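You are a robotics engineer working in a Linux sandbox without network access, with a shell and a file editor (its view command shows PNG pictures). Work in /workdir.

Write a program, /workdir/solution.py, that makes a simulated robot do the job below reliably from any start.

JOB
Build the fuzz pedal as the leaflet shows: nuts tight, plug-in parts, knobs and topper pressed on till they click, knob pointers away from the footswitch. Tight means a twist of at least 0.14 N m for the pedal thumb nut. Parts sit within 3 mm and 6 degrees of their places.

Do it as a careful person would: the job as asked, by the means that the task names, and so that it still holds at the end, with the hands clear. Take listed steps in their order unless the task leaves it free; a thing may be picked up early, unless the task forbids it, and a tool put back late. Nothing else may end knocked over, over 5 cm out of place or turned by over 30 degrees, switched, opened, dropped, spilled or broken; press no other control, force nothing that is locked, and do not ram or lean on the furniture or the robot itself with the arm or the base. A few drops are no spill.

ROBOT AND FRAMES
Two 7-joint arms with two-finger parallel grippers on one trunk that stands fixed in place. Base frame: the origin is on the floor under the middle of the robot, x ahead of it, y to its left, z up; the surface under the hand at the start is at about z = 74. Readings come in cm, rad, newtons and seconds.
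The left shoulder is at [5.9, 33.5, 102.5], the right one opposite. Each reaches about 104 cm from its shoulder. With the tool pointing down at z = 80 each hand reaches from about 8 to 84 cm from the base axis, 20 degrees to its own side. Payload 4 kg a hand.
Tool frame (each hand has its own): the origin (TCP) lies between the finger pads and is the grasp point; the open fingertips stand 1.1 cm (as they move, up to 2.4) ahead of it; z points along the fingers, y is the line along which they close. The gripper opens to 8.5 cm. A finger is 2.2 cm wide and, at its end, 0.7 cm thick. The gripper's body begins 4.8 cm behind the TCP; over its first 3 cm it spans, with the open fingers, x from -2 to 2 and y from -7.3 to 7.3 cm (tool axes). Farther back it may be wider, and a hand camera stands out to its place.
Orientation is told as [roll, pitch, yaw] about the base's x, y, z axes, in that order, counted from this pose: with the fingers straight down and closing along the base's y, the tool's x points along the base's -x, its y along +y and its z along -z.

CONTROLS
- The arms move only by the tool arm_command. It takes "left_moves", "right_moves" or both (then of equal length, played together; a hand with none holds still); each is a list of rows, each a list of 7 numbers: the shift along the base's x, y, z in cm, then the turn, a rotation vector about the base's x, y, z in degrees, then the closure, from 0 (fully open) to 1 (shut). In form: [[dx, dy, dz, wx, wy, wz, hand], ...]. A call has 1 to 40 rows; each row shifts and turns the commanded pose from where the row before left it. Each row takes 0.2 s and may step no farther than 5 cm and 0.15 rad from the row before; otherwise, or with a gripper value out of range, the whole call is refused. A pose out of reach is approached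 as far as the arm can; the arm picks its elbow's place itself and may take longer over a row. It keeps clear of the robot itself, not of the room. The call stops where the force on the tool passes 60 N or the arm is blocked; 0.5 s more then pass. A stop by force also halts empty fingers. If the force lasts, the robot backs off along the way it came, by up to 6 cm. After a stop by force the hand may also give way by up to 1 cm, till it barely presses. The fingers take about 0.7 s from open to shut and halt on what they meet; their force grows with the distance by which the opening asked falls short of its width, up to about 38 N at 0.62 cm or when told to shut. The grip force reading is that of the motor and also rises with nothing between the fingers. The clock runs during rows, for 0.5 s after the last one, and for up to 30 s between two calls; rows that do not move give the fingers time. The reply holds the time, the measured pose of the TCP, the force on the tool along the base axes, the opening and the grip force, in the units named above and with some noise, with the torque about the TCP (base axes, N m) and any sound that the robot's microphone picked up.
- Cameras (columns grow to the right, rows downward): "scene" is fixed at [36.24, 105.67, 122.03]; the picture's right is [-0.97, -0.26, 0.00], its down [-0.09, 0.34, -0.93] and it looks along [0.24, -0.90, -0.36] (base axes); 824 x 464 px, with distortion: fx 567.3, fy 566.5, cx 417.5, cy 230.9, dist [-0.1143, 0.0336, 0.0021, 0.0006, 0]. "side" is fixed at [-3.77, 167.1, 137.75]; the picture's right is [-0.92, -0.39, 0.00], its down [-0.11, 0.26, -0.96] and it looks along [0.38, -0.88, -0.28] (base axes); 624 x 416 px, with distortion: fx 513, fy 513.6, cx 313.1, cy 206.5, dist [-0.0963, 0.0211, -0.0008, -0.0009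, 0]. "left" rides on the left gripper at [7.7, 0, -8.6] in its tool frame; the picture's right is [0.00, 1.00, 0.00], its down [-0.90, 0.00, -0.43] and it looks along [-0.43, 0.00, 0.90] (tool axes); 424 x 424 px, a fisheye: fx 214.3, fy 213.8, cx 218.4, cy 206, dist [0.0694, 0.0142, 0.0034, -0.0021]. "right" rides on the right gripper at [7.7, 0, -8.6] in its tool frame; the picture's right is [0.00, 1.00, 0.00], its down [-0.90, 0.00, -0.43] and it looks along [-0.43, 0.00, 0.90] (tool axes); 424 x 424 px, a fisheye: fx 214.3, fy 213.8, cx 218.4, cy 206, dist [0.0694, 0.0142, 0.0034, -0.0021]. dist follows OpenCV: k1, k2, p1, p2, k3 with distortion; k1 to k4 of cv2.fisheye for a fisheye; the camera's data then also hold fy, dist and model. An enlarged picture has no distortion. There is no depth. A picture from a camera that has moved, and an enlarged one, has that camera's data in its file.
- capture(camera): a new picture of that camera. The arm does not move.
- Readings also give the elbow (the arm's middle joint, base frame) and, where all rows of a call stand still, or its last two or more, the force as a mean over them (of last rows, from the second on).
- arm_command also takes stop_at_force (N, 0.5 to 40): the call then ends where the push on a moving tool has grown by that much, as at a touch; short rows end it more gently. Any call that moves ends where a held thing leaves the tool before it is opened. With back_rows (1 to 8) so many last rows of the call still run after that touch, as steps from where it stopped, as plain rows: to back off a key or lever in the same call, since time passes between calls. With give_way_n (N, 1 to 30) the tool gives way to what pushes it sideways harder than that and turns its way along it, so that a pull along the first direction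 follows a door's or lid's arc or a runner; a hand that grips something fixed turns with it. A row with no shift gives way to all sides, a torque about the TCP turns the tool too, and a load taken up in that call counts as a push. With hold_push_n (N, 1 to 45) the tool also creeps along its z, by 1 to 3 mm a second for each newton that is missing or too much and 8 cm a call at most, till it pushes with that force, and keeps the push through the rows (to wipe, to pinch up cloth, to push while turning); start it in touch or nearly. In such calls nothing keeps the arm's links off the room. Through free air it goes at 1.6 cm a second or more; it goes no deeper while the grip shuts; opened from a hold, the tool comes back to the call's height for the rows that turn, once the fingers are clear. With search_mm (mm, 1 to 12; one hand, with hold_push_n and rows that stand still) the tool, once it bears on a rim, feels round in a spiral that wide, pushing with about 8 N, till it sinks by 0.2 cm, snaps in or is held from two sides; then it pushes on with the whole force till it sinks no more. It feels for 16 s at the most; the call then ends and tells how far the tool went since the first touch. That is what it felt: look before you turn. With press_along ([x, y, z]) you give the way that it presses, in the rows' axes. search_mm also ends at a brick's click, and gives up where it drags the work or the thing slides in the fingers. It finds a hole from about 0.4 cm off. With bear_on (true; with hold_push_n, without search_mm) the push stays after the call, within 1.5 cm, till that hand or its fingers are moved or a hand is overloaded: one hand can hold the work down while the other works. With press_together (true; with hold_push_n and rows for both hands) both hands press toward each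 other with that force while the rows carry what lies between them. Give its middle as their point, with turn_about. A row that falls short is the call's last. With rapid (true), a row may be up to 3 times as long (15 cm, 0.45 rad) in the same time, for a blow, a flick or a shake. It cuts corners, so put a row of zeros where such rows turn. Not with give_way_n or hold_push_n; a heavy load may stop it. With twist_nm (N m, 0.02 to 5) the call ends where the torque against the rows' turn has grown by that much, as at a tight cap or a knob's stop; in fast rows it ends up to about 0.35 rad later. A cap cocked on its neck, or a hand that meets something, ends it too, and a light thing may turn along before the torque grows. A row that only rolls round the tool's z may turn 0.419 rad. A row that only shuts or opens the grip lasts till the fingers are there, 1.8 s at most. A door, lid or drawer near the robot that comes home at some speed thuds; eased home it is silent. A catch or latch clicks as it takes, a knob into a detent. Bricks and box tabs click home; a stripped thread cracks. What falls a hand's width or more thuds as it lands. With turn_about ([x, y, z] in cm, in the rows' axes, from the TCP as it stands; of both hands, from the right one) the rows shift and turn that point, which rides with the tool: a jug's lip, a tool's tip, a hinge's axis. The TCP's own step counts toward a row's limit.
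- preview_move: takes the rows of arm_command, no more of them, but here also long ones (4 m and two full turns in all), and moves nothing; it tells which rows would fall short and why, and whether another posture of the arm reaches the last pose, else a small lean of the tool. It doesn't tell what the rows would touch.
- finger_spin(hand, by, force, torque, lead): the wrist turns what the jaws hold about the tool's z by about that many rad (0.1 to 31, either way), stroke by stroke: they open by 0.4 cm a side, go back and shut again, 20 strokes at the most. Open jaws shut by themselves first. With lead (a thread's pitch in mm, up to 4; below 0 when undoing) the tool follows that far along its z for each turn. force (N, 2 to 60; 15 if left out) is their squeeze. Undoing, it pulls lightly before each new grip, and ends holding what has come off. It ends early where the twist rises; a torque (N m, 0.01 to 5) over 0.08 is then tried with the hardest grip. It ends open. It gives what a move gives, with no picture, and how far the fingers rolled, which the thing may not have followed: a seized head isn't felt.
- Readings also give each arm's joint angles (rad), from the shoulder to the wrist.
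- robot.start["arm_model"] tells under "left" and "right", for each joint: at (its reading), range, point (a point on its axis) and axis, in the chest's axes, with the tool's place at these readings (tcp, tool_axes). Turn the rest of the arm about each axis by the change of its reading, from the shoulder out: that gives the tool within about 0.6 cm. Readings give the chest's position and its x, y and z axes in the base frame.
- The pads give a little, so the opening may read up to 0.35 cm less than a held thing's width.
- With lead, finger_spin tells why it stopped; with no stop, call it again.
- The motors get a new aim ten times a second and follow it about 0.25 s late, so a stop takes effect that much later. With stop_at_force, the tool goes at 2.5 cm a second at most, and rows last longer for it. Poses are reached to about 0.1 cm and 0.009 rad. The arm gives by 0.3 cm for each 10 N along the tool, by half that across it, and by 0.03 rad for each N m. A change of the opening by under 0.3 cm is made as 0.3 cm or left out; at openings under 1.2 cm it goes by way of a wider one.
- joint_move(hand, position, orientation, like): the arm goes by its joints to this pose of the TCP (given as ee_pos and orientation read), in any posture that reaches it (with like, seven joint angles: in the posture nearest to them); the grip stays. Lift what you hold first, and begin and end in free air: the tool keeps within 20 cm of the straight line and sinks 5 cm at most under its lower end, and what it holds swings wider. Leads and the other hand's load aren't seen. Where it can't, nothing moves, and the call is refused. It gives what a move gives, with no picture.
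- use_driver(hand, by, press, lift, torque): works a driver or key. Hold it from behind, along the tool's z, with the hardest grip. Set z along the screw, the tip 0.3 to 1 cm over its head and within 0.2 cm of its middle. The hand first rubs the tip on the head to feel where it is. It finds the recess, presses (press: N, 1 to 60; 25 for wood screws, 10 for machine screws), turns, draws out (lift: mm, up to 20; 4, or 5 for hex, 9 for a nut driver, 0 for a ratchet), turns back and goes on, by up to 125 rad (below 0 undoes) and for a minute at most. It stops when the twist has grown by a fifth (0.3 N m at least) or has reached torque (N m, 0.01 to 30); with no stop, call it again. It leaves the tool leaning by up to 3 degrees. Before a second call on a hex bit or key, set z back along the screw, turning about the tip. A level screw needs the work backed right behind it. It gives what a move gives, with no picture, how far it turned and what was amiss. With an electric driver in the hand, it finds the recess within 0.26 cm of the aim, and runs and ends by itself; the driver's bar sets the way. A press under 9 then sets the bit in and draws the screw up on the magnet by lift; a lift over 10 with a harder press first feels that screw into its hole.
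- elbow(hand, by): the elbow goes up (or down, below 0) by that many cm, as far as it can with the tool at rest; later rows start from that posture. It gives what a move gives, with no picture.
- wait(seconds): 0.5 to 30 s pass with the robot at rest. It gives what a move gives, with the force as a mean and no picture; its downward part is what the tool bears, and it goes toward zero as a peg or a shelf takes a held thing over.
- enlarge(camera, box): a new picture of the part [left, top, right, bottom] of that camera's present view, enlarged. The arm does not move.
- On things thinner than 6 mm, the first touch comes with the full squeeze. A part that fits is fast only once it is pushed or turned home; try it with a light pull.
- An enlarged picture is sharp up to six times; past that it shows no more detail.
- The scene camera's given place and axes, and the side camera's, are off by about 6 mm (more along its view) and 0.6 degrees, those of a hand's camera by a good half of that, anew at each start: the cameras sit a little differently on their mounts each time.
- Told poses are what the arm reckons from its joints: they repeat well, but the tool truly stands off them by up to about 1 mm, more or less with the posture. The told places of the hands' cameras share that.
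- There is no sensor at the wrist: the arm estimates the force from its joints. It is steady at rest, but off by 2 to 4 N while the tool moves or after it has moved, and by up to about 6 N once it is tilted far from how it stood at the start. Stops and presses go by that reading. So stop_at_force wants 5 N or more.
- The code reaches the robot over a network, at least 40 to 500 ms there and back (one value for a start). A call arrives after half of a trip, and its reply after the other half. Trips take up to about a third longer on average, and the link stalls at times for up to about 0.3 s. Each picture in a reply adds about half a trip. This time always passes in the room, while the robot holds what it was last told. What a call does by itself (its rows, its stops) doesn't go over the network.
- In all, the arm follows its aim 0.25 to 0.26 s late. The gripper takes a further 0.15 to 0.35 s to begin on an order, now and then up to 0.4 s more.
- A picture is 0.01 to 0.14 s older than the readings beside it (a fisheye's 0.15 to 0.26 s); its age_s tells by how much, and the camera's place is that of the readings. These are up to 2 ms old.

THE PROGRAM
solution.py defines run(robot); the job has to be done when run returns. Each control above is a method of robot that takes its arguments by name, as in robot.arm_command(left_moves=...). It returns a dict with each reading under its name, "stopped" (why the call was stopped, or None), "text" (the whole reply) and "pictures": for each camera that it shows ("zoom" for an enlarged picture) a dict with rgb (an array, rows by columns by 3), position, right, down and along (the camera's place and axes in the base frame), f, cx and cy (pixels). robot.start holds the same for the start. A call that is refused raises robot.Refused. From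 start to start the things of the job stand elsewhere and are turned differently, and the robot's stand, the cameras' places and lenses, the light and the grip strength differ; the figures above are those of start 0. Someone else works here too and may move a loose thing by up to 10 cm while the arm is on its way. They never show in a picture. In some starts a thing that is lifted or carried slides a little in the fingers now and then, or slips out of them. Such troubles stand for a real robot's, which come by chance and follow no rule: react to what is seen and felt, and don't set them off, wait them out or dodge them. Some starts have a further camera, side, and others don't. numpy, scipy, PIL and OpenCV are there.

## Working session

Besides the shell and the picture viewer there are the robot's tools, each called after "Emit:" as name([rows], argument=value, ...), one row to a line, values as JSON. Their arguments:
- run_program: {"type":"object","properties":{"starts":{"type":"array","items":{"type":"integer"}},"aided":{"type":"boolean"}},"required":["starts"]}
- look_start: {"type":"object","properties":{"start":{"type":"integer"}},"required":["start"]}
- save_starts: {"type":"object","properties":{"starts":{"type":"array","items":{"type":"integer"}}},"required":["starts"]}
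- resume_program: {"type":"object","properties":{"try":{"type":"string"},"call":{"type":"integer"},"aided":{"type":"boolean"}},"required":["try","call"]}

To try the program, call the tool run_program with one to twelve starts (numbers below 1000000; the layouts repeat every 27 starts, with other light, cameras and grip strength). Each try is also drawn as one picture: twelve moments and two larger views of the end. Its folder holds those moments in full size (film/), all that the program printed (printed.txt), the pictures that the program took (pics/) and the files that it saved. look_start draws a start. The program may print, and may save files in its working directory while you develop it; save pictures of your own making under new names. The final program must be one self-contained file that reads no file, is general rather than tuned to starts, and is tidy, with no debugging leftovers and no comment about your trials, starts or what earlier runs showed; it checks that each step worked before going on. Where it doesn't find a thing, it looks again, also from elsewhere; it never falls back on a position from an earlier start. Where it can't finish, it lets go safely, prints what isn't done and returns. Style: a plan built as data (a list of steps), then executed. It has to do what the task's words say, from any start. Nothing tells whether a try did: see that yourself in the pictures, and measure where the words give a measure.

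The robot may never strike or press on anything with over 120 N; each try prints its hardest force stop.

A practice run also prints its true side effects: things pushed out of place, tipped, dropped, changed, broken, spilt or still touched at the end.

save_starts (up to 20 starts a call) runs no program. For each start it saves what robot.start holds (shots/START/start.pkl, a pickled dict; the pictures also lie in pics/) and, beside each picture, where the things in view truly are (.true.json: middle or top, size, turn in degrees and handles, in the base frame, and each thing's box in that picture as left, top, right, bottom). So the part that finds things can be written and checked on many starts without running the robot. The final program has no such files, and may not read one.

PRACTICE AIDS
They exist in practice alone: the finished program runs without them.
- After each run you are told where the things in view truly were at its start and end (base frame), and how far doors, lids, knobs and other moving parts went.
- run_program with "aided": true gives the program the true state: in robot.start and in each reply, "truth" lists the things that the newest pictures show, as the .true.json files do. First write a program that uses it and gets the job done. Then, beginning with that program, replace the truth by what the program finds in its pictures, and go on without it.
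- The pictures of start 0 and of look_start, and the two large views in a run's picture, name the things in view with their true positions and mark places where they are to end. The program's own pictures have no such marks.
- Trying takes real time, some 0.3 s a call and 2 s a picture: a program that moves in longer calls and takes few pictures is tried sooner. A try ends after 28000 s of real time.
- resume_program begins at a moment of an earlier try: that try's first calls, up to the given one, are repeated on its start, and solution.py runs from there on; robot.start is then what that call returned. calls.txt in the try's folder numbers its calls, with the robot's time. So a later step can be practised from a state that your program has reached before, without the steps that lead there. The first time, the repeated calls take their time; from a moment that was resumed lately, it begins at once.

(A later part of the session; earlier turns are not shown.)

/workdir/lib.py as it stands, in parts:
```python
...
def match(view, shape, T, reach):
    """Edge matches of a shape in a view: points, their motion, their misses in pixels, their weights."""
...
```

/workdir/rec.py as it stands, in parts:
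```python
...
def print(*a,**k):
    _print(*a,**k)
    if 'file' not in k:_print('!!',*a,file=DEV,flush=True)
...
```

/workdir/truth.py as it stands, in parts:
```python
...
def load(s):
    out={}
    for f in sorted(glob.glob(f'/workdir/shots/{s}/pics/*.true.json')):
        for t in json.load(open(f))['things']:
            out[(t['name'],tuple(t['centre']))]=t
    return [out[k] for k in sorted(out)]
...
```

```bash
cd /workdir && grep -n -A200 '== step 18' runs/024_start12/dev.txt | cut -c1-190 | head -120
```

```text
480:== step 18 press the black knob
481-PICK black knob [ 86.752 -36.732  74.888] t0 r c1.2 0/20>21/20 (-0.60,0.60) w2.12 -> [ 59.5   -37.     76.138] t0
482-  454 t864 travel<hover r [ 86.65 -36.77  80.79] F [ 2.2  0.  -0.7] w 3.04  
483-  455 fit confirm black knob 0.72 n126 d [0.029 0.001 0.   ] r [ 0. -0.  0.] at [ 86.781 -36.731  74.888]
484-  456 t866 steady<take_hold r [ 86.65 -36.77  78.97] F [1.1 0.5 0.8] w 3.04  
485-  457 t867 descend<take_hold r [ 86.63 -36.76  76.71] F [2.6 0.  0.4] w 3.04  
486-  458 t868 set_opening<take_hold r [ 86.64 -36.79  76.79] F [ 1.9  0.5 -0.4] w 2.15 T[86.8,-36.8,74.9]^0 
487-  459 t870 pick_up<_rpick r [ 86.62 -36.78  79.28] F [ 3.3  1.6 -0.3] w 2.15 T[86.8,-36.8,77.4]^0 
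488-  460 t874 travel<set_down r [ 59.27 -37.11  82.05] F [2.7 1.  0. ] w 2.15 T[59.4,-37.1,80.2]^0 
489-  461 fit look_at_load black knob 0.63 n108 d [ 0.031  0.003 -0.08 ] r [-0. -2. -0.] at [-0.478  0.003  1.758]
490-  461 fit look_at_load black knob 0.56 n109 d [-0.03   0.001 -0.012] r [ 0. -0.  0.] at [-0.539  0.001  1.827]
491-  462 t875 set_down<fetch r [ 59.32 -37.09  79.5 ] F [1.2 0.5 0.2] w 2.15 T[59.4,-37.1,77.6]^0 
492-  463 t876 descend<set_down r [ 59.37 -37.13  77.91] F [1.1 0.5 3.5] w 2.15 T[59.5,-37.1,76.0]^0 
493-  464 t878 set_opening<let_go r [ 59.31 -37.11  77.83] F [0.7 1.5 1.8] w 2.9  
494-  465 t879 let_go<set_down r [ 59.29 -37.13  80.38] F [ 0.3  1.2 -0.5] w 2.9  
495-  466 t882 travel<pictures r [ 51.63 -30.08  85.53] F [0.9 0.  1.5] w 2.9  
496-  468 t884 travel<pictures r [ 50.87 -42.57  85.52] F [ 0.7  0.4 -1. ] w 2.9  
497-  470 t887 travel<pictures r [ 60.2  -36.94  85.51] F [1.  0.1 0.4] w 2.9  
498-  467 rec [ 59.5 -37. ] black knob 0.94 t0; 1.1s
499-PICK black knob [ 59.459 -37.095  75.988] t0 r c0.9 -90/15>30/15 (-0.60,0.60) w2.12 -> [76.007 -4.232 81.741] t0
500-  472 t895 travel<hover r [ 59.32 -37.26  81.88] F [ 3.3 -0.2  0. ] w 3.23  
501-  473 fit confirm black knob 0.69 n125 d [ 0.017  0.027 -0.   ] r [ 0.  0. -0.] at [ 59.476 -37.068  75.988]
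502-  474 t897 steady<take_hold r [ 59.39 -37.2   80.07] F [ 1.4 -0.4  2. ] w 3.23  
503-  475 t899 steady<take_hold r [ 59.43 -37.15  80.1 ] F [3.7 1.6 1.2] w 3.23  
504-  476 t900 descend<take_hold r [ 59.41 -37.21  77.86] F [2.8 0.2 1.3] w 3.23  
505-  477 t901 set_opening<take_hold r [ 59.43 -37.21  77.9 ] F [ 1.3 -0.6  0.3] w 2.08 T[59.5,-37.1,76.0]^0 
506-  478 t903 pick_up<_rpick r [ 59.4  -37.21  80.4 ] F [ 1.5 -1.  -2.5] w 2.08 T[59.4,-37.1,78.5]^0 
507-  479 t908 travel<sight_seat r [74.19 -5.37 86.6 ] F [ 0.8 -0.5 -0.2] w 2.08 T[74.1,-5.4,84.7]^0 
508-  481 fit sight_pedal S:face plate 0.89 n210 d [ 0.045  0.056 -0.009] r [0. 0. 0.] at [72.449 -7.574 76.233]
509-  482 t910 sight_seat<line_up r [70.   -7.74 86.66] F [2.9 1.2 0.2] w 2.08 T[70.0,-7.8,84.8]^0 
510-  483 fit sight_seat T:black knob 0.68 n298 d [ 0.003  0.01  -0.15 ] r [-0.  0. -0.] at [76.053 -4.164 76.082]
511-  484 fit look_at_load black knob 0.71 n96 d [-0.002  0.     0.065] r [-0.1  0.1 -0. ] at [-0.622  0.     1.88 ]
512-  484 fit look_at_load black knob 0.67 n96 d [0.025 0.    0.02 ] r [-0. -0. -0.] at [-0.595  0.     1.835]
513-  485 t912 line_up<press r [76.08 -4.18 86.49] F [ 0.2  0.3 -0.6] w 2.08 T[76.0,-4.2,84.6]^0 
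514-  486 t913 descend<line_up r [76.07 -4.18 85.68] F [1.7 0.9 0.7] w 2.08 T[76.0,-4.2,83.8]^0 
515-  487 t915 steady<line_up r [76.05 -4.2  84.82] F [ 2.5  0.5 -0.1] w 2.08 T[76.0,-4.2,82.9]^0 
516-  488 t917 steady<line_up r [76.1  -4.17 84.95] F [1.  0.3 1.4] w 2.08 T[76.1,-4.2,83.1]^0 
517-  489 t918 steady<line_up r [76.15 -4.05 84.89] F [ 1.1  0.4 -1.5] w 2.08 T[76.1,-4.1,83.0]^0 
518-  490 t920 descend<press r [76.07 -4.17 83.63] F [2.  1.1 1.3] w 2.08 T[76.0,-4.2,81.7]^0 stopped in row 3 (right hand): FORCE
519-  491 t922 push_home<press r [76.12 -4.13 83.59] F [0.3 0.4 8.2] w 2.08 T[76.1,-4.2,81.7]^0 
520-  492 t923 push_home<press r [76.14 -4.14 83.58] F [-0.3  0.7 12.1] w 2.08 T[76.1,-4.2,81.7]^0 
521-  493 t925 push_home<press r [76.14 -4.14 83.57] F [-0.4  0.3 16. ] w 2.08 T[76.1,-4.2,81.7]^0 
522-  494 t928 wiggle<press r [76.05 -4.18 83.59] F [3.6 1.3 5.9] w 2.08 T[76.0,-4.2,81.7]^0 
523-  495 t930 push_home<press r [76.04 -4.19 83.58] F [4.4 1.5 9.7] w 2.08 T[76.0,-4.2,81.7]^0 
524-  496 t932 push_home<press r [76.04 -4.19 83.58] F [ 3.4  1.  12. ] w 2.08 T[76.0,-4.2,81.7]^0 
525-  497 t933 push_home<press r [76.05 -4.19 83.57] F [ 2.7  0.7 15. ] w 2.08 T[76.0,-4.2,81.7]^0 
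526-  498 t937 wiggle<press r [75.99 -4.22 83.6 ] F [5.1 3.5 6.2] w 2.05 T[76.0,-4.2,81.7]^0 
527-  499 t938 push_home<press r [75.99 -4.21 83.59] F [3.9 2.9 8.5] w 2.05 T[76.0,-4.2,81.7]^0 
528-  500 t940 push_home<press r [75.98 -4.21 83.58] F [ 2.9  2.3 12.1] w 2.05 T[76.0,-4.2,81.7]^1 
529-  501 t942 push_home<press r [76.   -4.21 83.57] F [ 0.8  1.4 16.3] w 2.05 T[76.0,-4.2,81.7]^1 
530-  502 t946 wiggle<press r [75.97 -4.22 83.59] F [6.2 2.3 6.3] w 2.05 T[76.0,-4.2,81.7]^1 
531-  503 t947 push_home<press r [75.96 -4.22 83.59] F [5.4 1.9 8.4] w 2.05 T[76.0,-4.2,81.7]^1 
532-  504 t949 push_home<press r [75.95 -4.23 83.58] F [ 5.6  2.3 11.9] w 2.05 T[76.0,-4.2,81.7]^1 
533-  505 t950 push_home<press r [75.95 -4.22 83.57] F [ 3.2  1.3 16.4] w 2.05 T[76.0,-4.2,81.7]^1 
534-  506 t954 wiggle<press r [75.95 -4.21 83.6 ] F [6.5 2.7 7.2] w 2.05 T[76.0,-4.2,81.7]^1 
535-  507 t956 push_home<press r [75.95 -4.21 83.59] F [5.6 2.3 9.3] w 2.05 T[76.0,-4.2,81.7]^1 
536-  508 t957 push_home<press r [75.94 -4.22 83.58] F [ 6.5  2.5 11.8] w 2.05 T[76.0,-4.2,81.7]^1 
537-  509 t959 push_home<press r [75.93 -4.21 83.55] F [ 4.2  1.4 16.4] w 2.05 T[76.0,-4.2,81.7]^1 
538-!! Trying to press the black knob: the black knob does not find its way in.
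539-  510 t964 travel<set_down r [ 59.36 -37.23  80.45] F [2.6 0.3 1.9] w 2.05 T[59.4,-37.2,78.5]^0 
540-  511 fit look_at_load black knob 0.74 n90 d [0.055 0.006 0.02 ] r [-0.1 -0.8 -0. ] at [-0.54   0.007  1.854]
541-  511 fit look_at_load black knob 0.70 n91 d [0.038 0.004 0.029] r [-0. -0. -0.] at [-0.557  0.004  1.864]
542-  512 t965 set_down<free_hands r [ 59.5  -37.06  79.54] F [ 3.1  0.4 -0.2] w 2.05 T[59.5,-37.0,77.6]^1 
543-  513 t967 descend<set_down r [ 59.48 -37.14  77.9 ] F [ 3.9 -0.6  0.1] w 2.05 T[59.5,-37.1,76.0]^0 
544-  514 t968 set_opening<let_go r [ 59.48 -37.14  77.9 ] F [ 3.5 -0.6 -0.6] w 2.84  
545-  515 t970 let_go<set_down r [ 59.47 -37.13  80.37] F [ 1.9  0.1 -2.1] w 2.84  
546-  516 t974 travel<pictures r [ 51.67 -30.11  85.48] F [ 1.6  0.1 -0.1] w 2.84  
547-  518 t977 travel<pictures r [ 50.88 -42.67  85.52] F [ 2.8  0.7 -0.4] w 2.84  
548-  520 t980 travel<pictures r [ 60.2  -36.99  85.47] F [2.3 0.6 0.7] w 2.84  
549-  517 rec [ 59.5 -37.1] black knob 0.93 t0; 0.8s
550-PICK black knob [ 59.478 -37.101  75.988] t0 r c0.9 -90/15>31/15 (-0.60,0.60) w2.12 -> [76.05  -4.174 81.732] t0
551-  522 t987 travel<hover r [ 59.42 -37.21  81.83] F [ 2.6  0.7 -0.5] w 3.14  
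552-  523 fit confirm black knob 0.69 n126 d [ 0.02   0.011 -0.   ] r [ 0.  0. -0.] at [ 59.497 -37.09   75.988]
553-  524 t989 steady<take_hold r [ 59.41 -37.19  80.1 ] F [3.4 0.3 1.5] w 3.14  
554-  525 t990 descend<take_hold r [ 59.44 -37.19  77.81] F [ 2.7 -0.6 -0.2] w 3.14  
555-  526 t992 set_opening<take_hold r [ 59.45 -37.2   77.87] F [2.4 0.3 0.2] w 2.08 T[59.5,-37.1,76.0]^0 
556-  527 t993 pick_up<_rpick r [ 59.46 -37.16  80.43] F [ 1.9 -1.4 -1.9] w 2.08 T[59.5,-37.1,78.6]^0 
557-  528 t998 travel<sight_seat r [74.16 -5.2  86.54] F [1.6 0.1 1.1] w 2.08 T[74.1,-5.2,84.7]^0 
558-  530 fit sight_pedal S:face plate 0.90 n183 d [-0.165 -0.042 -0.002] r [ 0.  -0.   0.3] at [72.285 -7.616 76.23 ]
559-  531 t1001 sight_seat<line_up r [70.02 -7.66 86.54] F [0.9 1.7 0.3] w 2.08 T[70.0,-7.7,84.6]^0 
560-  532 fit sight_seat T:black knob 0.75 n298 d [ 0.029  0.013 -0.052] r [ 0.  0. -0.] at [75.897 -4.186 76.178]
561-  533 fit look_at_load black knob 0.68 n96 d [-0.036  0.004  0.056] r [-0.   0.1 -0. ] at [-0.618  0.004  1.849]
562-  533 fit look_at_load black knob 0.64 n96 d [-0.001 -0.001  0.002] r [-0. -0. -0.] at [-0.583 -0.001  1.796]
563-  534 t1002 line_up<press r [75.89 -4.03 86.42] F [ 0.2 -2.  -1.1] w 2.08 T[75.9,-4.1,84.5]^0 
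564-  535 t1003 descend<line_up r [75.94 -4.03 85.68] F [ 0.8 -0.6  1.7] w 2.08 T[75.9,-4.1,83.8]^0 
565-  536 t1005 steady<line_up r [75.84 -4.08 84.88] F [2.  0.7 2.2] w 2.08 T[75.8,-4.1,83.0]^0 
566-  537 t1007 steady<line_up r [76.01 -4.16 84.91] F [ 2.2 -0.3  0.5] w 2.08 T[76.0,-4.2,83.0]^0 
567-  538 t1008 descend<press r [75.93 -4.11 83.57] F [2.9 0.5 2.4] w 2.08 T[75.9,-4.2,81.7]^0 
568-  539 t1010 push_home<press r [75.95 -4.08 83.55] F [ 1.4 -0.1  9.3] w 2.08 T[75.9,-4.1,81.7]^0 
569-  540 t1011 push_home<press r [75.96 -4.08 83.55] F [ 1.8  0.7 12. ] w 2.08 T[75.9,-4.1,81.7]^0 
570-  541 t1013 push_home<press r [75.99 -4.08 83.55] F [ 0.5  0.1 16.3] w 2.08 T[75.9,-4.1,81.7]^0 
571-  542 t1016 wiggle<press r [75.9  -4.13 83.6 ] F [4.  1.8 5.9] w 2.08 T[75.9,-4.2,81.7]^0 
572-  543 t1018 push_home<press r [75.91 -4.13 83.59] F [2.4 1.2 9.3] w 2.08 T[75.9,-4.2,81.7]^0 
573-  544 t1020 push_home<press r [75.9  -4.14 83.58] F [ 3.6  1.3 11.9] w 2.08 T[75.9,-4.2,81.7]^0 
574-  545 t1021 push_home<press r [75.92 -4.12 83.57] F [ 1.7  0.6 16.1] w 2.08 T[75.9,-4.2,81.7]^0 
575-  546 t1025 wiggle<press r [75.88 -4.15 83.59] F [ 6.2 -0.2  6.9] w 2.08 T[75.9,-4.2,81.7]^0 
576-  547 t1027 push_home<press r [75.88 -4.15 83.59] F [ 5.1 -0.6  9.2] w 2.08 T[75.9,-4.2,81.7]^0 
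577-  548 t1028 push_home<press r [75.87 -4.16 83.58] F [ 4.4  0.7 12.3] w 2.08 T[75.8,-4.2,81.7]^1 
578-  549 t1030 push_home<press r [75.88 -4.16 83.57] F [ 2.7  0.  15.5] w 2.08 T[75.9,-4.2,81.7]^1 
579-  550 t1034 wiggle<press r [75.81 -4.21 83.57] F [5.4 0.7 6.4] w 2.05 T[75.8,-4.2,81.7]^1 
580-  551 t1035 push_home<press r [75.8  -4.2  83.56] F [5.3 0.3 9.1] w 2.05 T[75.8,-4.2,81.7]^1 
581-  552 t1037 push_home<press r [75.8  -4.19 83.55] F [ 3.7 -0.4 12.4] w 2.05 T[75.8,-4.2,81.7]^1 
582-  553 t1038 push_home<press r [75.79 -4.21 83.54] F [ 3.5  0.  15.8] w 2.05 T[75.8,-4.2,81.7]^1 
583-  554 t1042 wiggle<press r [75.78 -4.22 83.57] F [7.8 3.8 7.1] w 2.05 T[75.8,-4.2,81.7]^1 
584-  555 t1044 push_home<press r [75.78 -4.22 83.57] F [6.9 3.4 9.3] w 2.05 T[75.8,-4.2,81.7]^1 
585-  556 t1045 push_home<press r [75.78 -4.22 83.56] F [ 5.9  3.  11.4] w 2.05 T[75.8,-4.2,81.7]^1 
586-  557 t1047 push_home<press r [75.77 -4.22 83.54] F [ 4.4  2.2 16.2] w 2.05 T[75.8,-4.2,81.7]^1 
587-!! Trying to press the black knob: the black knob does not find its way in.
588-  558 t1052 travel<set_down r [ 59.39 -37.23  80.4 ] F [ 2.9 -1.  -0.3] w 2.05 T[59.4,-37.2,78.5]^1 
589-  559 fit look_at_load black knob 0.76 n90 d [0.085 0.007 0.041] r [-0.1 -0.7 -0. ] at [-0.498  0.006  1.837]
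590-  559 fit look_at_load black knob 0.68 n91 d [0.065 0.004 0.048] r [-0.  0. -0.] at [-0.517  0.004  1.844]
591-  560 t1054 set_down<free_hands r [ 59.52 -37.08  79.55] F [ 2.8  0.2 -0.4] w 2.05 T[59.6,-37.1,77.7]^1 
592-  561 t1055 descend<set_down r [ 59.47 -37.02  77.88] F [2.1 0.1 0.3] w 2.05 T[59.5,-37.1,76.0]^1 
593-  562 t1056 set_opening<let_go r [ 59.47 -37.04  77.77] F [ 2.7 -0.3 -0.1] w 2.84  
594-  563 t1057 let_go<set_down r [ 59.47 -37.03  80.35] F [ 2.4  1.  -3.2] w 2.84  
595-  564 t1062 travel<pictures r [ 51.64 -30.06  85.53] F [0.9 1.2 0.1] w 2.84  
596-  566 t1065 travel<pictures r [ 50.86 -42.56  85.47] F [1.4 0.  0.6] w 2.84  
597-  568 t1068 travel<pictures r [ 60.22 -36.9   85.46] F [1.6 0.2 0.5] w 2.84  
598-  565 rec [ 59.5 -37.1] black knob 0.93 t0; 0.9s
599-PICK black knob [ 59.474 -37.086  75.988] t0 r c0.9 -90/15>33/15 (-0.60,0.60) w2.12 -> [75.869 -4.199 81.73 ] t0
```

```bash
cd /workdir && grep -A60 '== step 17' runs/024_start9/dev.txt | cut -c1-190 | head -90; head -30 mem.txt
```

```text
== step 17 press the topper
PICK topper [ 84.66  -17.2    75.696] t0 r c2.1 -15/20>88/20 (-0.75,0.30) w2.45 -> [66.783 -7.502 81.949] t0
  430 t844 travel<hover l [ 46.09  45.38 100.46] F [-0.1  1.3 -0.7] w 1.6  
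  431 t848 travel<hover r [ 84.73 -17.23  81.93] F [-1.1 -0.7 -0.4] w 3.48  
  432 fit confirm topper 0.55 n137 d [ 0.014  0.009 -0.   ] r [0. 0. 0.] at [ 84.674 -17.19   75.696]
  433 t850 steady<take_hold r [ 84.71 -17.21  80.05] F [0.3 0.5 2.3] w 3.48  
  434 t852 descend<take_hold r [ 84.72 -17.19  77.84] F [ 0.4 -0.5  1.6] w 3.48  
  435 t853 set_opening<take_hold r [ 84.72 -17.19  77.88] F [ 0.2 -0.8  2. ] w 2.35  
  436 t854 pick_up<_rpick r [ 84.73 -17.24  80.38] F [-1.2 -0.2  0. ] w 2.35  
  437 t860 travel<sight_seat r [66.81 -9.78 86.62] F [-1.1 -1.8 -1. ] w 2.35  
  439 fit sight_pedal S:face plate 0.89 n281 d [ 0.051 -0.094  0.044] r [-0.  -0.  -0.1] at [72.634 -7.603 76.293]
  440 t862 sight_seat<line_up r [ 66.62 -14.62  86.59] F [-0.7 -1.5 -0.6] w 2.35  
  441 fit sight_seat T:topper 0.81 n466 d [-0.031  0.019 -0.117] r [-0. -0. -0.] at [66.801 -7.57  76.174]
  442 fit look_at_load topper 0.73 n102 d [-0.016 -0.011 -0.071] r [-0.1  0.6 -0. ] at [-0.804 -0.011  1.966]
  442 fit look_at_load topper 0.61 n102 d [-0.037 -0.004 -0.029] r [-0.  0. -0.] at [-0.825 -0.004  2.008]
  443 t864 line_up<press r [66.99 -7.61 86.47] F [-1.5 -3.5 -0.7] w 2.35  
  444 t866 steady<line_up r [67.   -7.58 85.14] F [-2.2 -1.8  0.4] w 2.35  
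  445 t868 steady<line_up r [66.85 -7.45 85.18] F [-2.  -1.6  1.1] w 2.35  
  446 t869 descend<press r [66.88 -7.51 84.76] F [-1.6 -1.4  2.3] w 2.35  stopped in row 3 (right hand): FORCE
  447 t871 push_home<press r [66.87 -7.5  84.24] F [-4.1 -2.7  7.5] w 2.35  
  448 t872 push_home<press r [66.87 -7.48 84.22] F [-5.1 -2.6 12.5] w 2.35  
  449 t874 push_home<press r [66.88 -7.47 84.19] F [-6.4 -3.3 16.2] w 2.33  
  450 t876 push_home<press r [66.88 -7.46 84.1 ] F [-6.7 -2.6 19.6] w 2.33  
  451 t877 push_home<press r [66.85 -7.44 83.97] F [-6.  -3.5 24.1] w 2.33  
  452 t879 push_home<press r [66.83 -7.47 83.78] F [-6.1 -2.5 26.8] w 2.33  heard: snap
  453 t881 set_opening<let_go r [66.83 -7.43 83.69] F [-1.  -2.2  0.9] w 3.05  
  454 t882 let_go<press r [66.59 -7.78 84.12] F [-0.3 -1.4 -1.8] w 3.05  
  455 t884 look_at_seat<check_seated r [66.62 -7.77 86.64] F [-2.6 -2.5 -0.5] w 3.05  
  456 fit look_at_seat topper 0.60 n136 d [-0.004  0.031 -0.017] r [-0. -0. -0.] at [66.828 -7.558 81.973]
   T pedal base [72.5, -7.5, 78.3] -90.0 0
STATE 18 call 456 real 1629 cpu 122
== step 18 press the black knob
PICK black knob [ 88.726 -34.786  74.896] t0 r c2.9 -45/30>58/30 (-0.75,0.60) w2.12 -> [76.24  -4.211 81.791] t0
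  457 t891 travel<hover r [ 88.5  -34.65  80.84] F [ 0.8 -1.3  0.4] w 3.05  
  458 fit confirm black knob 0.65 n127 d [-0.03   0.007 -0.   ] r [-0. -0.  0.] at [ 88.696 -34.779  74.896]
  459 t893 steady<take_hold r [ 88.5  -34.57  79.07] F [0.4 0.1 3.9] w 3.05  
  460 t895 descend<take_hold r [ 88.45 -34.59  76.81] F [ 1.5 -0.7  1.6] w 3.05  
  461 t896 set_opening<take_hold r [ 88.46 -34.63  76.85] F [ 1.4 -1.   2. ] w 2.08 T[88.6,-34.8,74.9]^0 
  462 t897 pick_up<_rpick r [ 88.48 -34.6   79.38] F [ 0.5  0.7 -0.9] w 2.08 T[88.7,-34.7,77.4]^0 
  463 t903 travel<sight_seat r [74.84 -6.25 86.73] F [-1.7 -1.  -0.4] w 2.08 T[75.0,-5.9,84.8]^0 
  465 fit sight_pedal S:face plate 0.87 n176 d [-0.004  0.006 -0.002] r [-0.   0.  -0.1] at [72.628 -7.596 76.289]
  466 t905 sight_seat<line_up r [ 72.25 -10.29  86.73] F [-0.2 -2.6 -0.8] w 2.08 T[72.4,-9.9,84.8]^0 
  467 fit sight_seat T:black knob 0.66 n252 d [-0.005  0.05  -0.031] r [-0.  0.  0.] at [76.236 -4.159 76.258]
  468 fit look_at_load black knob 0.65 n98 d [ 0.113  0.002 -0.118] r [-0. -1. -0.] at [-0.629  0.002  1.709]
  468 fit look_at_load black knob 0.60 n98 d [ 0.     0.005 -0.001] r [0. 0. 0.] at [-0.742  0.005  1.827]
  469 t907 line_up<press r [75.98 -4.29 86.64] F [-1.2 -1.1  1. ] w 2.08 T[76.1,-4.0,84.7]^0 
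  470 t908 descend<line_up r [75.97 -4.31 85.92] F [-0.5 -0.9  0.1] w 2.08 T[76.1,-4.0,84.0]^0 
  471 t910 steady<line_up r [76.02 -4.39 85.1 ] F [-0.9 -0.7  0.1] w 2.08 T[76.1,-4.0,83.2]^0 
  472 t912 steady<line_up r [76.06 -4.34 85.11] F [-1.4 -1.1  1.2] w 2.08 T[76.2,-4.0,83.2]^0 
  473 t914 steady<line_up r [76.09 -4.4  85.1 ] F [-0.7 -0.7  1.5] w 2.08 T[76.2,-4.1,83.2]^0 
  474 t915 descend<press r [75.99 -4.4  83.73] F [-0.6 -1.8  1.7] w 2.08 T[76.1,-4.1,81.8]^0 
  475 t917 push_home<press r [76.01 -4.33 83.59] F [-2.1 -2.9  8.6] w 2.08 T[76.2,-4.0,81.7]^0 
  476 t918 push_home<press r [76.04 -4.34 83.59] F [-2.5 -3.3 11.3] w 2.08 T[76.2,-4.0,81.7]^1 
  477 t920 push_home<press r [76.06 -4.35 83.57] F [-3.1 -2.8 16. ] w 2.08 T[76.2,-4.0,81.7]^0 
  478 t922 push_home<press r [76.08 -4.38 83.54] F [-3.4 -3.  19.8] w 2.08 T[76.2,-4.0,81.7]^0 
  479 t923 push_home<press r [76.03 -4.42 83.45] F [-4.1 -3.2 23.9] w 2.05 T[76.2,-4.0,81.6]^0 heard: snap
  480 t925 set_opening<let_go r [76.02 -4.43 83.45] F [-1.2 -0.7  0.7] w 2.75  
  481 t926 let_go<press r [75.61 -4.52 83.71] F [ 0.4 -2.  -1.9] w 2.75  
  482 t928 look_at_seat<check_seated r [75.6  -4.56 86.18] F [-2.1 -1.7 -1.2] w 2.75  
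  483 fit look_at_seat black knob 0.71 n125 d [-0.069  0.083  0.026] r [-0. -0.  0.] at [76.171 -4.126 81.814]
   T pedal base [72.6, -7.5, 78.3] -90.0 0
01:43:18
Mem:            3984         334        3438          13         440        3649
  RSS %CPU CMD
13508  0.2 /process_api --firecracker-init --addr 0.0.0.0:2024 --max-ws-buffer-size 32768 --block-lo
 5256  0.0 bash /dev/fd/3
01:44:18
Mem:            3984         841        2873          13         498        3142
  RSS %CPU CMD
01:45:18
Mem:            3984        2045        1627          13         540        1938
  RSS %CPU CMD
01:46:18
Mem:            3984        2295        1381          13         537        1689
  RSS %CPU CMD
01:47:18
Mem:            3984        2310        1380          13         522        1673
  RSS %CPU CMD
```

```bash
cd /workdir && cat > lg.py <<'E'
import pickle,sys,numpy as np
np.set_printoptions(precision=2,suppress=True,linewidth=200)
d=sys.argv[1];a,b=map(int,sys.argv[2:4])
f=open(f'runs/{d}/log.pkl','rb')
while 1:
    try:n,name,k,q=pickle.load(f)
    except EOFError:break
    if a<=n<=b:
        h=k.get('hand') or ('left' if 'left_moves' in k else 'right')
        rows=k.get(h+'_moves')
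        print(n,name,{x:y for x,y in k.items() if 'moves' not in x},'rows',len(rows or []),np.array(rows).sum(0)[:6] if rows else '',rows[-1][6] if rows else '','->',q[h+'_ee_pos'],q[h+'_force'],q[h+'_opening'],q['t'])
        if len(sys.argv)>4:print(q['text'])
E
python3 lg.py 024_start9 474 483; python3 lg.py 024_start9 481 481 v; grep -h -B1 -A1 'let_go<press' runs/024_start{8,9,7}/dev.txt | cut -c1-120 | head -70
```

```text
474 arm_command {'stop_at_force': 6.0} rows 3 [-0.08  0.04 -1.41  0.    0.    0.  ] 1.0 -> [75.99, -4.4, 83.73] [-0.6, -1.8, 1.7] 2.08 915.0
475 arm_command {'hold_push_n': 9, 'press_along': [0, 0, -1]} rows 5 [-0.04 -0.01  0.    0.    0.    0.  ] 1.0 -> [76.01, -4.33, 83.59] [-2.1, -2.9, 8.6] 2.08 916.6
476 arm_command {'hold_push_n': 12, 'press_along': [0, 0, -1]} rows 5 [-0.05 -0.06  0.    0.    0.    0.  ] 1.0 -> [76.04, -4.34, 83.59] [-2.5, -3.3, 11.3] 2.08 918.2
477 arm_command {'hold_push_n': 16, 'press_along': [0, 0, -1]} rows 5 [-0.08 -0.06  0.    0.    0.    0.  ] 1.0 -> [76.06, -4.35, 83.57] [-3.1, -2.8, 16.0] 2.08 919.9
478 arm_command {'hold_push_n': 20, 'press_along': [0, 0, -1]} rows 5 [-0.1  -0.05  0.    0.    0.    0.  ] 1.0 -> [76.08, -4.38, 83.54] [-3.4, -3.0, 19.8] 2.08 921.5
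479 arm_command {'hold_push_n': 24, 'press_along': [0, 0, -1]} rows 5 [-0.11 -0.03  0.    0.    0.    0.  ] 1.0 -> [76.03, -4.42, 83.45] [-4.1, -3.2, 23.9] 2.05 923.2
480 arm_command {} rows 1 [0. 0. 0. 0. 0. 0.] 0.671746776084408 -> [76.02, -4.43, 83.45] [-1.2, -0.7, 0.7] 2.75 925.3
481 arm_command {} rows 3 [-0.   0.   2.5  0.   0.   0. ] 0.671746776084408 -> [75.61, -4.52, 83.71] [0.4, -2.0, -1.9] 2.75 926.5
482 arm_command {} rows 4 [0.  0.  2.5 0.  0.  0. ] 0.671746776084408 -> [75.6, -4.56, 86.18] [-2.1, -1.7, -1.2] 2.75 928.0
481 arm_command {} rows 3 [-0.   0.   2.5  0.   0.   0. ] 0.671746776084408 -> [75.61, -4.52, 83.71] [0.4, -2.0, -1.9] 2.75 926.5
t: 926.5
left_ee_pos: [46.07, 45.38, 100.38]
left_orientation: [0.007, 0.166, 3.138]
left_force: [-1.0, 0.3, -2.3]
left_torque: [0.02, -0.28, -0.05]
left_opening: 1.6
left_gripper_force: 0.1
left_joint angles: [0.009, 0.206, 0.436, 1.799, -0.188, 1.012, 0.504]
left_elbow: [14.88, 33.51, 143.6]
right_ee_pos: [75.61, -4.52, 83.71]
right_orientation: [0.004, 0.522, -2.101]
right_force: [0.4, -2.0, -1.9]
right_torque: [0.32, -0.16, 0.0]
right_opening: 2.75
right_gripper_force: 0.2
right_joint angles: [0.295, 1.007, 0.129, 1.042, -0.668, 0.82, 1.19]
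right_elbow: [40.31, -23.22, 124.9]
right joints allow a turn about the tool's z of: [4.363, -2.618]
chest position: [-0.0, 0.0, 102.48]
chest axes: [[1.0, 0.0, 0.0], [0.0, 1.0, 0.0], [0.0, 0.0, 1.0]]
  320 t670 set_opening<let_go r [71.56 -7.49 80.78] F [-2.  -0.9 -0.3] w 2.96  
  321 t671 let_go<press r [71.29 -7.69 81.94] F [-1.8 -0.8  0.4] w 2.96  
  322 t672 look_at_seat<check_seated r [71.23 -7.7  84.44] F [-0.2 -2.4  1.1] w 2.96  
--
  364 t760 set_opening<let_go r [71.4  -3.86 80.28] F [-1.6 -1.3  0.4] w 1.72  
  365 t761 let_go<press r [71.3  -3.95 81.59] F [-1.1 -0.5 -0.8] w 1.72  
  366 t763 look_at_seat<check_seated r [71.29 -3.9  84.12] F [-0.8 -1.3  0.4] w 1.72  
--
  385 t800 set_opening<let_go r [ 71.86 -12.17  80.78] F [-1.7 -0.7 -0.3] w 1.72  
  386 t801 let_go<press r [ 71.73 -12.08  82.45] F [-1.6 -1.2 -0.8] w 1.72  
  387 t803 look_at_seat<check_seated r [ 71.72 -12.16  84.93] F [-1.5  0.1  0.7] w 1.72  
--
  472 t950 set_opening<let_go r [65.68 -7.51 83.83] F [-1.6 -1.1 -0.3] w 3.12  
  473 t951 let_go<press r [65.53 -7.64 85.15] F [-2.3 -2.7 -0.2] w 3.12  
  474 t952 look_at_seat<check_seated r [65.54 -7.6  87.54] F [-2.2 -1.1 -0.3] w 3.12  
--
  509 t1017 set_opening<let_go r [76.06 -4.23 83.53] F [-1.2 -0.8  0.7] w 2.72  
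  510 t1019 let_go<press r [75.63 -4.42 84.42] F [-1.8 -1.4  0.3] w 2.72  
  511 t1020 look_at_seat<check_seated r [75.6  -4.39 87.  ] F [-1.1 -0.4 -1.2] w 2.72  
--
  531 t1052 set_opening<let_go r [76.04 -7.41 83.62] F [-1.2 -2.1 -1.3] w 2.88  
  532 t1054 let_go<press r [75.76 -7.51 84.75] F [-1.1 -0.8 -0.3] w 2.88  
  533 t1055 look_at_seat<check_seated r [75.81 -7.45 87.24] F [-1.2 -1.  -0.8] w 2.88  
--
  557 t1096 set_opening<let_go r [ 75.79 -10.78  83.62] F [-0.2 -2.  -0.5] w 2.81  
  558 t1098 let_go<press r [ 75.69 -10.83  84.75] F [-1.3 -1.5 -0.8] w 2.81  
  559 t1099 look_at_seat<check_seated r [ 75.7  -10.83  87.25] F [-0.7 -0.3 -0.2] w 2.81  
--
  283 t559 set_opening<let_go l [71.4  -7.63 81.06] F [ 0.   2.7 -2.1] w 3.0  
  284 t560 let_go<press l [71.2  -7.44 82.51] F [ 0.1  1.5 -1.9] w 3.0  
  285 t562 look_at_seat<check_seated l [71.25 -7.52 85.03] F [ 0.7  1.3 -2.4] w 3.0  
--
  325 t649 set_opening<let_go r [71.51 -2.37 80.89] F [-0.4  1.1  1.2] w 1.73  
  326 t651 let_go<press r [71.47 -2.33 82.92] F [-1.4  0.  -0.8] w 1.73  
  327 t652 look_at_seat<check_seated r [71.49 -2.33 85.42] F [-0.2  0.8 -0.2] w 1.73  
--
  366 t734 set_opening<let_go r [ 72.38 -13.34  80.44] F [-1.4 -1.4 -1.3] w 1.73  
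  367 t736 let_go<press r [ 72.14 -13.4   81.69] F [-0.6 -2.4 -1.8] w 1.73  
  368 t737 look_at_seat<check_seated r [ 72.1  -13.44  84.18] F [-1.8 -2.4 -1.1] w 1.73  
--
  453 t881 set_opening<let_go r [66.83 -7.43 83.69] F [-1.  -2.2  0.9] w 3.05  
  454 t882 let_go<press r [66.59 -7.78 84.12] F [-0.3 -1.4 -1.8] w 3.05  
  455 t884 look_at_seat<check_seated r [66.62 -7.77 86.64] F [-2.6 -2.5 -0.5] w 3.05  
--
  480 t925 set_opening<let_go r [76.02 -4.43 83.45] F [-1.2 -0.7  0.7] w 2.75  
  481 t926 let_go<press r [75.61 -4.52 83.71] F [ 0.4 -2.  -1.9] w 2.75  
  482 t928 look_at_seat<check_seated r [75.6  -4.56 86.18] F [-2.1 -1.7 -1.2] w 2.75  
--
  525 t1013 set_opening<let_go l [76.34 -7.66 83.37] F [-0.1  1.5 -1.4] w 2.75  
  526 t1014 let_go<press l [76.17 -7.37 83.16] F [ 1.3  0.6 -2. ] w 2.75  
  527 t1016 look_at_seat<check_seated l [76.23 -7.38 85.81] F [-0.1  0.5 -1.6] w 2.75  
--
  551 t1061 set_opening<let_go r [ 76.35 -10.65  83.87] F [-0.8 -1.2  1. ] w 2.73  
  552 t1062 let_go<press r [ 76.23 -10.72  84.43] F [ 0.1 -0.8 -2.2] w 2.73  
  553 t1064 look_at_seat<check_seated r [ 76.29 -10.69  86.96] F [ 0.3 -1.   0.7] w 2.73  
--
  289 t662 set_opening<let_go r [71.38 -2.47 80.88] F [ 0.2 -0.7 -0.8] w 2.96  
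  290 t663 let_go<press r [71.19 -2.71 82.03] F [ 0.3 -1.  -0.4] w 2.96  
  291 t665 look_at_seat<check_seated r [71.23 -2.73 84.52] F [ 0.5 -0.8 -2.2] w 2.96  
--
  331 t762 set_opening<let_go r [71.49  2.67 80.53] F [ 0.4 -2.3 -0.7] w 1.72  
  332 t763 let_go<press r [71.37  2.59 82.16] F [ 0.5 -1.3 -0.7] w 1.72  
  333 t765 look_at_seat<check_seated r [71.38  2.6  84.62] F [ 0.  -1.5 -2.6] w 1.72  
--
  410 t945 set_opening<let_go r [72.7  -8.54 80.29] F [0.2 1.5 0.4] w 1.72  
  411 t946 let_go<press r [72.47 -8.57 81.47] F [1.1 0.9 0.6] w 1.72  
  412 t948 look_at_seat<check_seated r [72.53 -8.48 84.07] F [-0.5  1.5  0.3] w 1.72  
--
  519 t1174 set_opening<let_go r [66.34 -2.46 84.04] F [-0.1 -0.9 -1.6] w 3.12  
  520 t1175 let_go<press r [66.15 -2.49 85.36] F [ 0.5 -0.2 -2.6] w 3.12  Traceback (most recent call last):
  File "/workdir/lg.py", line 11, in <module>
    print(n,name,{x:y for x,y in k.items() if 'moves' not in x},'rows',len(rows or []),np.array(rows).sum(0)[:6] if rows else '',rows[-1][6] if rows else '','->',q[h+'_ee_pos'],q[h+'_force'],q[h+'_opening'],q['t'])
                                                                                                                                                                  ~^^^^^^^^^^^^^
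KeyError: 'right_ee_pos'
```

```bash
cd /workdir && cat > pr.py <<'E'
import sys,re
for d in sys.argv[1:]:
    print('####',d);cur=''
    for l in open(f'runs/{d}/dev.txt'):
        if l.startswith(('== ','!!')) and 'press' in l:
            if cur:print(cur);cur=''
            print(l.strip()[:100])
        m=re.match(r'\s+(\d+) t\d+ (\w+)<(press|push_with_fingertips) (\w) \[(.*?)\] F \[(.*?)\] w (\S+) (T\S+)?(.*)',l)
        if m and m[2] in('descend','push_home','wiggle'):
            p=list(map(float,m[5].split()));F=list(map(float,m[6].split()))
            if m[2]=='descend':
                if cur:print(cur)
                cur=f'  {m[1]} {m[3][:7]} {m[8]}';z0=p[2]
            cur+=f" {'W' if m[2]=='wiggle' else ''}{(z0-p[2])*100:.0f}@{F[2]:.0f}"+('*' if 'heard' in l else '')
            last=m[8]
            if 'heard' in l:cur+=f' {m[8]}'
    if cur:print(cur)
E
python3 pr.py 024_start{2,4,6,7,8,9,10,12,13}
```

```text
#### 024_start2
== step 6 press the module
  287 press T[73.1,-2.6,79.0]^0 0@1 6@8 28@10 52@16* T[73.1,-2.6,78.6]^1
== step 7 press the transistor
  329 press T[73.1,1.6,79.0]^2 0@2 13@7 42@11* T[73.1,1.6,78.5]^1
== step 8 press the transistor
  353 press T[73.1,-7.0,79.0]^1 0@5 2@9 3@12 5@16 W2@7 3@9 5@12 7@16 W3@6 4@9 5@12 7@16 W3@6 4@9 6@12 8@15 W6@6 8@9 9@13 11@16
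!! Trying to press the transistor: the transistor does not find its way in.
  418 press T[73.2,-6.7,79.0]^2 0@2 12@8 28@11 48@15* T[73.2,-6.7,78.5]^1
== step 17 press the topper
  506 press None 0@3 53@7 54@12 54@16 56@20 88@21 170@27* None
== step 18 press the black knob
  572 press None 0@0 4@7 5@12 6@15 W3@6 4@9 5@12 6@15 W2@6 3@9 4@12 5@15 W3@6 3@9 4@12 5@16 W3@6 4@8 5@11 6@16
!! Trying to press the black knob: the black knob does not find its way in.
  621 press None 0@-1 82@8 83@12 84@16 85@20 87@24 110@26 120@32* None
== step 19 press the teal knob
  651 press None 0@6 1@9 3@12 4@16 W0@6 1@9
#### 024_start4
== step 6 press the module
  272 press T[73.1,2.6,79.1]^1 0@1 3@9 10@13 21@16 51@19* T[73.1,2.6,78.6]^1
== step 7 press the transistor
  297 press T[73.1,6.7,79.0]^1 0@6 12@8 45@9* T[73.1,6.7,78.5]^0
== step 8 press the transistor
  340 press T[73.1,-1.7,79.0]^1 0@-1 17@9 47@9* T[73.2,-1.6,78.5]^1
== step 17 press the topper
  420 press None 0@0 2@9 66@7* None
== step 18 press the black knob
!! Trying to press the black knob: there is no way to take hold of the black knob.
!! Trying to press the black knob: there is no way to take hold of the black knob.
!! Trying to press the black knob: there is no way to take hold of the black knob.
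!! Trying to press the black knob: there is no way to take hold of the black knob.
!! FAILED 18 press the black knob
== step 19 press the teal knob
  527 press None 0@1 3@8 4@12 5@16 W5@6 5@9 6@12 8@15 W6@7 7@9 8@12 9@16 W6@7 7@9 8@12 9@16 W4@7 5@8 6@12 8@16
!! Trying to press the teal knob: the teal knob does not find its way in.
  574 press None 0@2 3@8 5@12 7@16 W1@6 3@9 4@11 8@16 W1@6 2@8 5@12 8@15 W1@6 4@9 6@12 9@16 W2@6 3@9 7@12 8@16
!! Trying to press the teal knob: the teal knob does not find its way in.
  621 press None 0@2 2@10 3@12 4@16 W2@6 3@9 3@12 5@16 W1@6 2@9 3@12 4@16 W2@6 3@9 4@12 5@15
#### 024_start6
== step 6 press the module
  482 press T[73.1,-12.5,79.1]^0 0@2 3@9 5@12 12@16 W7@6 8@9 9@12 12@16 W9@7 9@10 10@12 12@16 W10@6 11@10 10@12 12@16 W13@7 14@8 15@12 21@16 38@20 52@23 53@29 55@32 57@39 98@44* T[73.2,-12.4,78.6]^0
== step 7 press the transistor
  545 press T[73.2,-8.3,79.0]^2 0@-2 24@8 47@12* T[73.2,-8.3,78.6]^3
== step 8 press the transistor
  569 press T[73.1,-16.7,79.0]^2 0@4 8@8 29@11 58@15* T[73.2,-16.8,78.5]^2
== step 17 press the topper
  660 press None 0@1 4@9 5@12 16@15* None
== step 18 press the black knob
  684 press T[76.2,-9.0,82.6]^1 0@-1 101@6* T[76.1,-9.0,81.6]^0
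== step 19 press the teal knob
!! Trying to press the teal knob: the teal knob is no longer where it was.
!! Trying to press the teal knob: the teal knob is no longer where it was.
!! Trying to press the teal knob: the teal knob is no longer where it was.
  769 press None 0@1 1@9 1@12 107@13* None
== step 20 press the red knob
  792 press None 0@2 3@8 4@12 6@16 W1@7 1@9 2@12 3@15 W2@6
#### 024_start7
== step 6 press the module
  285 press T[73.1,-2.6,79.1]^1 0@-1 15@9 29@11 50@16* T[73.2,-2.5,78.6]^0
== step 7 press the transistor
  329 press T[73.1,1.7,78.9]^1 0@-2 38@8* T[73.2,1.7,78.5]^0
== step 8 press the transistor
!! Trying to press the transistor: the transistor is no longer where it was.
  406 press T[73.2,-6.7,79.0]^3 0@1 19@9 26@11 55@15* T[73.2,-6.7,78.5]^2
== step 17 press the topper
  515 press None 0@-2 5@10 6@12 17@15* None
== step 18 press the black knob
  558 press None 0@-0 4@8 5@11 5@16 W1@7 2@9 3@12 5@15 W3@6 4@9 5@12 15@15* None
== step 19 press the teal knob
  591 press None 0@-1 97@2* None
== step 20 press the red knob
  615 press None 0@-0 3@9 4@12 4@16 W2@6 3@9 4@13 5@15 W0@6 1@9 2@12 3@16 W1@7 1@8 2@12 3@16 W2@6 3@9 4@11 5@15
!! Trying to press the red knob: the red knob does not find its way in.
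  663 press None 0@-1 88@8 89@11 91@15 112@17 122@23* None
#### 024_start8
== step 6 press the module
  315 press T[73.1,-7.5,79.1]^1 0@5 7@9 12@12 17@15 57@17* T[73.2,-7.5,78.6]^1
== step 7 press the transistor
  360 press T[73.2,-3.4,79.0]^0 0@1 15@8 25@12 49@16* T[73.2,-3.3,78.5]^0
== step 8 press the transistor
  382 press T[73.1,-11.8,79.0]^1 0@6 16@8 45@10* T[73.2,-11.7,78.5]^0
== step 17 press the topper
  468 press None 0@2 5@9 4@12 18@15* None
== step 18 press the black knob
  493 press None 0@-1 5@8 8@12 9@15 W4@6 5@9 6@12 8@15 W6@6 7@9 7@12 9@16 W5@6 6@9 8@12 16@15* None
== step 19 press the teal knob
  527 press None 0@-1 76@8 79@12 91@15* None
== step 20 press the red knob
  553 press None 0@2 2@8 4@11 14@16* None
#### 024_start9
== step 6 press the module
  280 press T[73.1,-7.6,79.0]^2 0@-1 15@8 40@9* T[73.2,-7.6,78.6]^1
== step 7 press the transistor
  323 press T[73.2,-3.3,78.8]^3 0@2 10@7* T[73.1,-3.3,78.7]^3
== step 8 press the transistor
  362 press T[73.2,-11.7,79.0]^1 0@-0 16@9 24@11 49@16* T[73.2,-11.7,78.5]^2
== step 17 press the topper
  446 press None 0@2 52@8 54@12 57@16 66@20 79@24 98@27* None
== step 18 press the black knob
  474 press T[76.1,-4.1,81.8]^0 0@2 14@9 14@11 16@16 19@20 28@24* T[76.2,-4.0,81.6]^0
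== step 19 press the teal knob
  519 press None 0@-2 96@8 97@12 98@16 100@19 125@23* None
== step 20 press the red knob
  545 press None 0@3 95@2 97@11 98@16 100@19 110@24* None
#### 024_start10
== step 6 press the module
  350 press T[73.2,-7.6,79.1]^1 0@2 2@8 5@12 5@16 W3@6 4@9 5@12 6@16 W5@6 6@9 8@12 9@16 W5@5 6@10 7@12 13@16 15@20 17@23 19@27 78@30* T[73.2,-7.6,78.6]^0
!! Trying to press the module: the module does not sit in its seat.
!! Trying to press the module: the module did not stay where it was set down.
!! Trying to press the module: no module is to be seen.
#### 024_start12
== step 6 press the module
  277 press T[73.1,-7.5,79.1]^0 0@1 5@9 11@11 29@15 31@20 62@23* T[73.2,-7.5,78.6]^0
== step 7 press the transistor
  321 press T[73.1,-3.4,78.9]^1 0@3 37@7* T[73.1,-3.4,78.6]^1
== step 8 press the transistor
  360 press T[73.1,-11.8,78.9]^4 0@6 18@8 34@12* T[73.1,-11.8,78.6]^4
== step 17 press the topper
  446 press None 0@3 4@9 4@12 17@15* None
== step 18 press the black knob
  490 press T[76.0,-4.2,81.7]^0 0@1 4@8 5@12 6@16 W4@6 5@10 5@12 6@15 W3@6 4@8 5@12 6@16 W4@6 4@8 5@12 6@16 W3@7 4@9 5@12 8@16
!! Trying to press the black knob: the black knob does not find its way in.
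  538 press T[75.9,-4.2,81.7]^0 0@2 2@9 2@12 2@16 W-3@6 -2@9 -1@12 0@16 W-2@7 -2@9 -1@12 0@16 W0@6 1@9 2@12 3@16 W0@7 0@9 1@11 3@16
!! Trying to press the black knob: the black knob does not find its way in.
  586 press T[75.8,-4.0,81.7]^0 0@2 2@8 2@12 3@16 W0@7 1@8 2@11 3@16 W1@7 1@8 2@12 3@15 W-1@6 0@9 0@12 1@16 W-2@7 -1@9 0@12 1@16
!! Trying to press the black knob: the black knob does not find its way in.
  634 press T[75.7,-4.1,81.7]^1 0@0 3@8 4@12 4@16 W2@6 3@9 4@12 2@16
#### 024_start13
== step 6 press the module
  709 press T[73.1,-12.6,79.1]^3 0@2 5@8 7@12 13@15 31@19 33@24 64@27* T[73.2,-12.5,78.6]^0
== step 7 press the transistor
  754 press T[73.1,-8.4,78.8]^1 0@6 25@7* T[73.1,-8.4,78.5]^1
== step 8 press the transistor
  775 press T[73.1,-16.9,79.0]^5 0@4 20@9 40@11* T[73.1,-16.8,78.6]^5
== step 17 press the topper
  884 press None 0@2 48@6 51@11 52@16 62@20* None
== step 18 press the black knob
```

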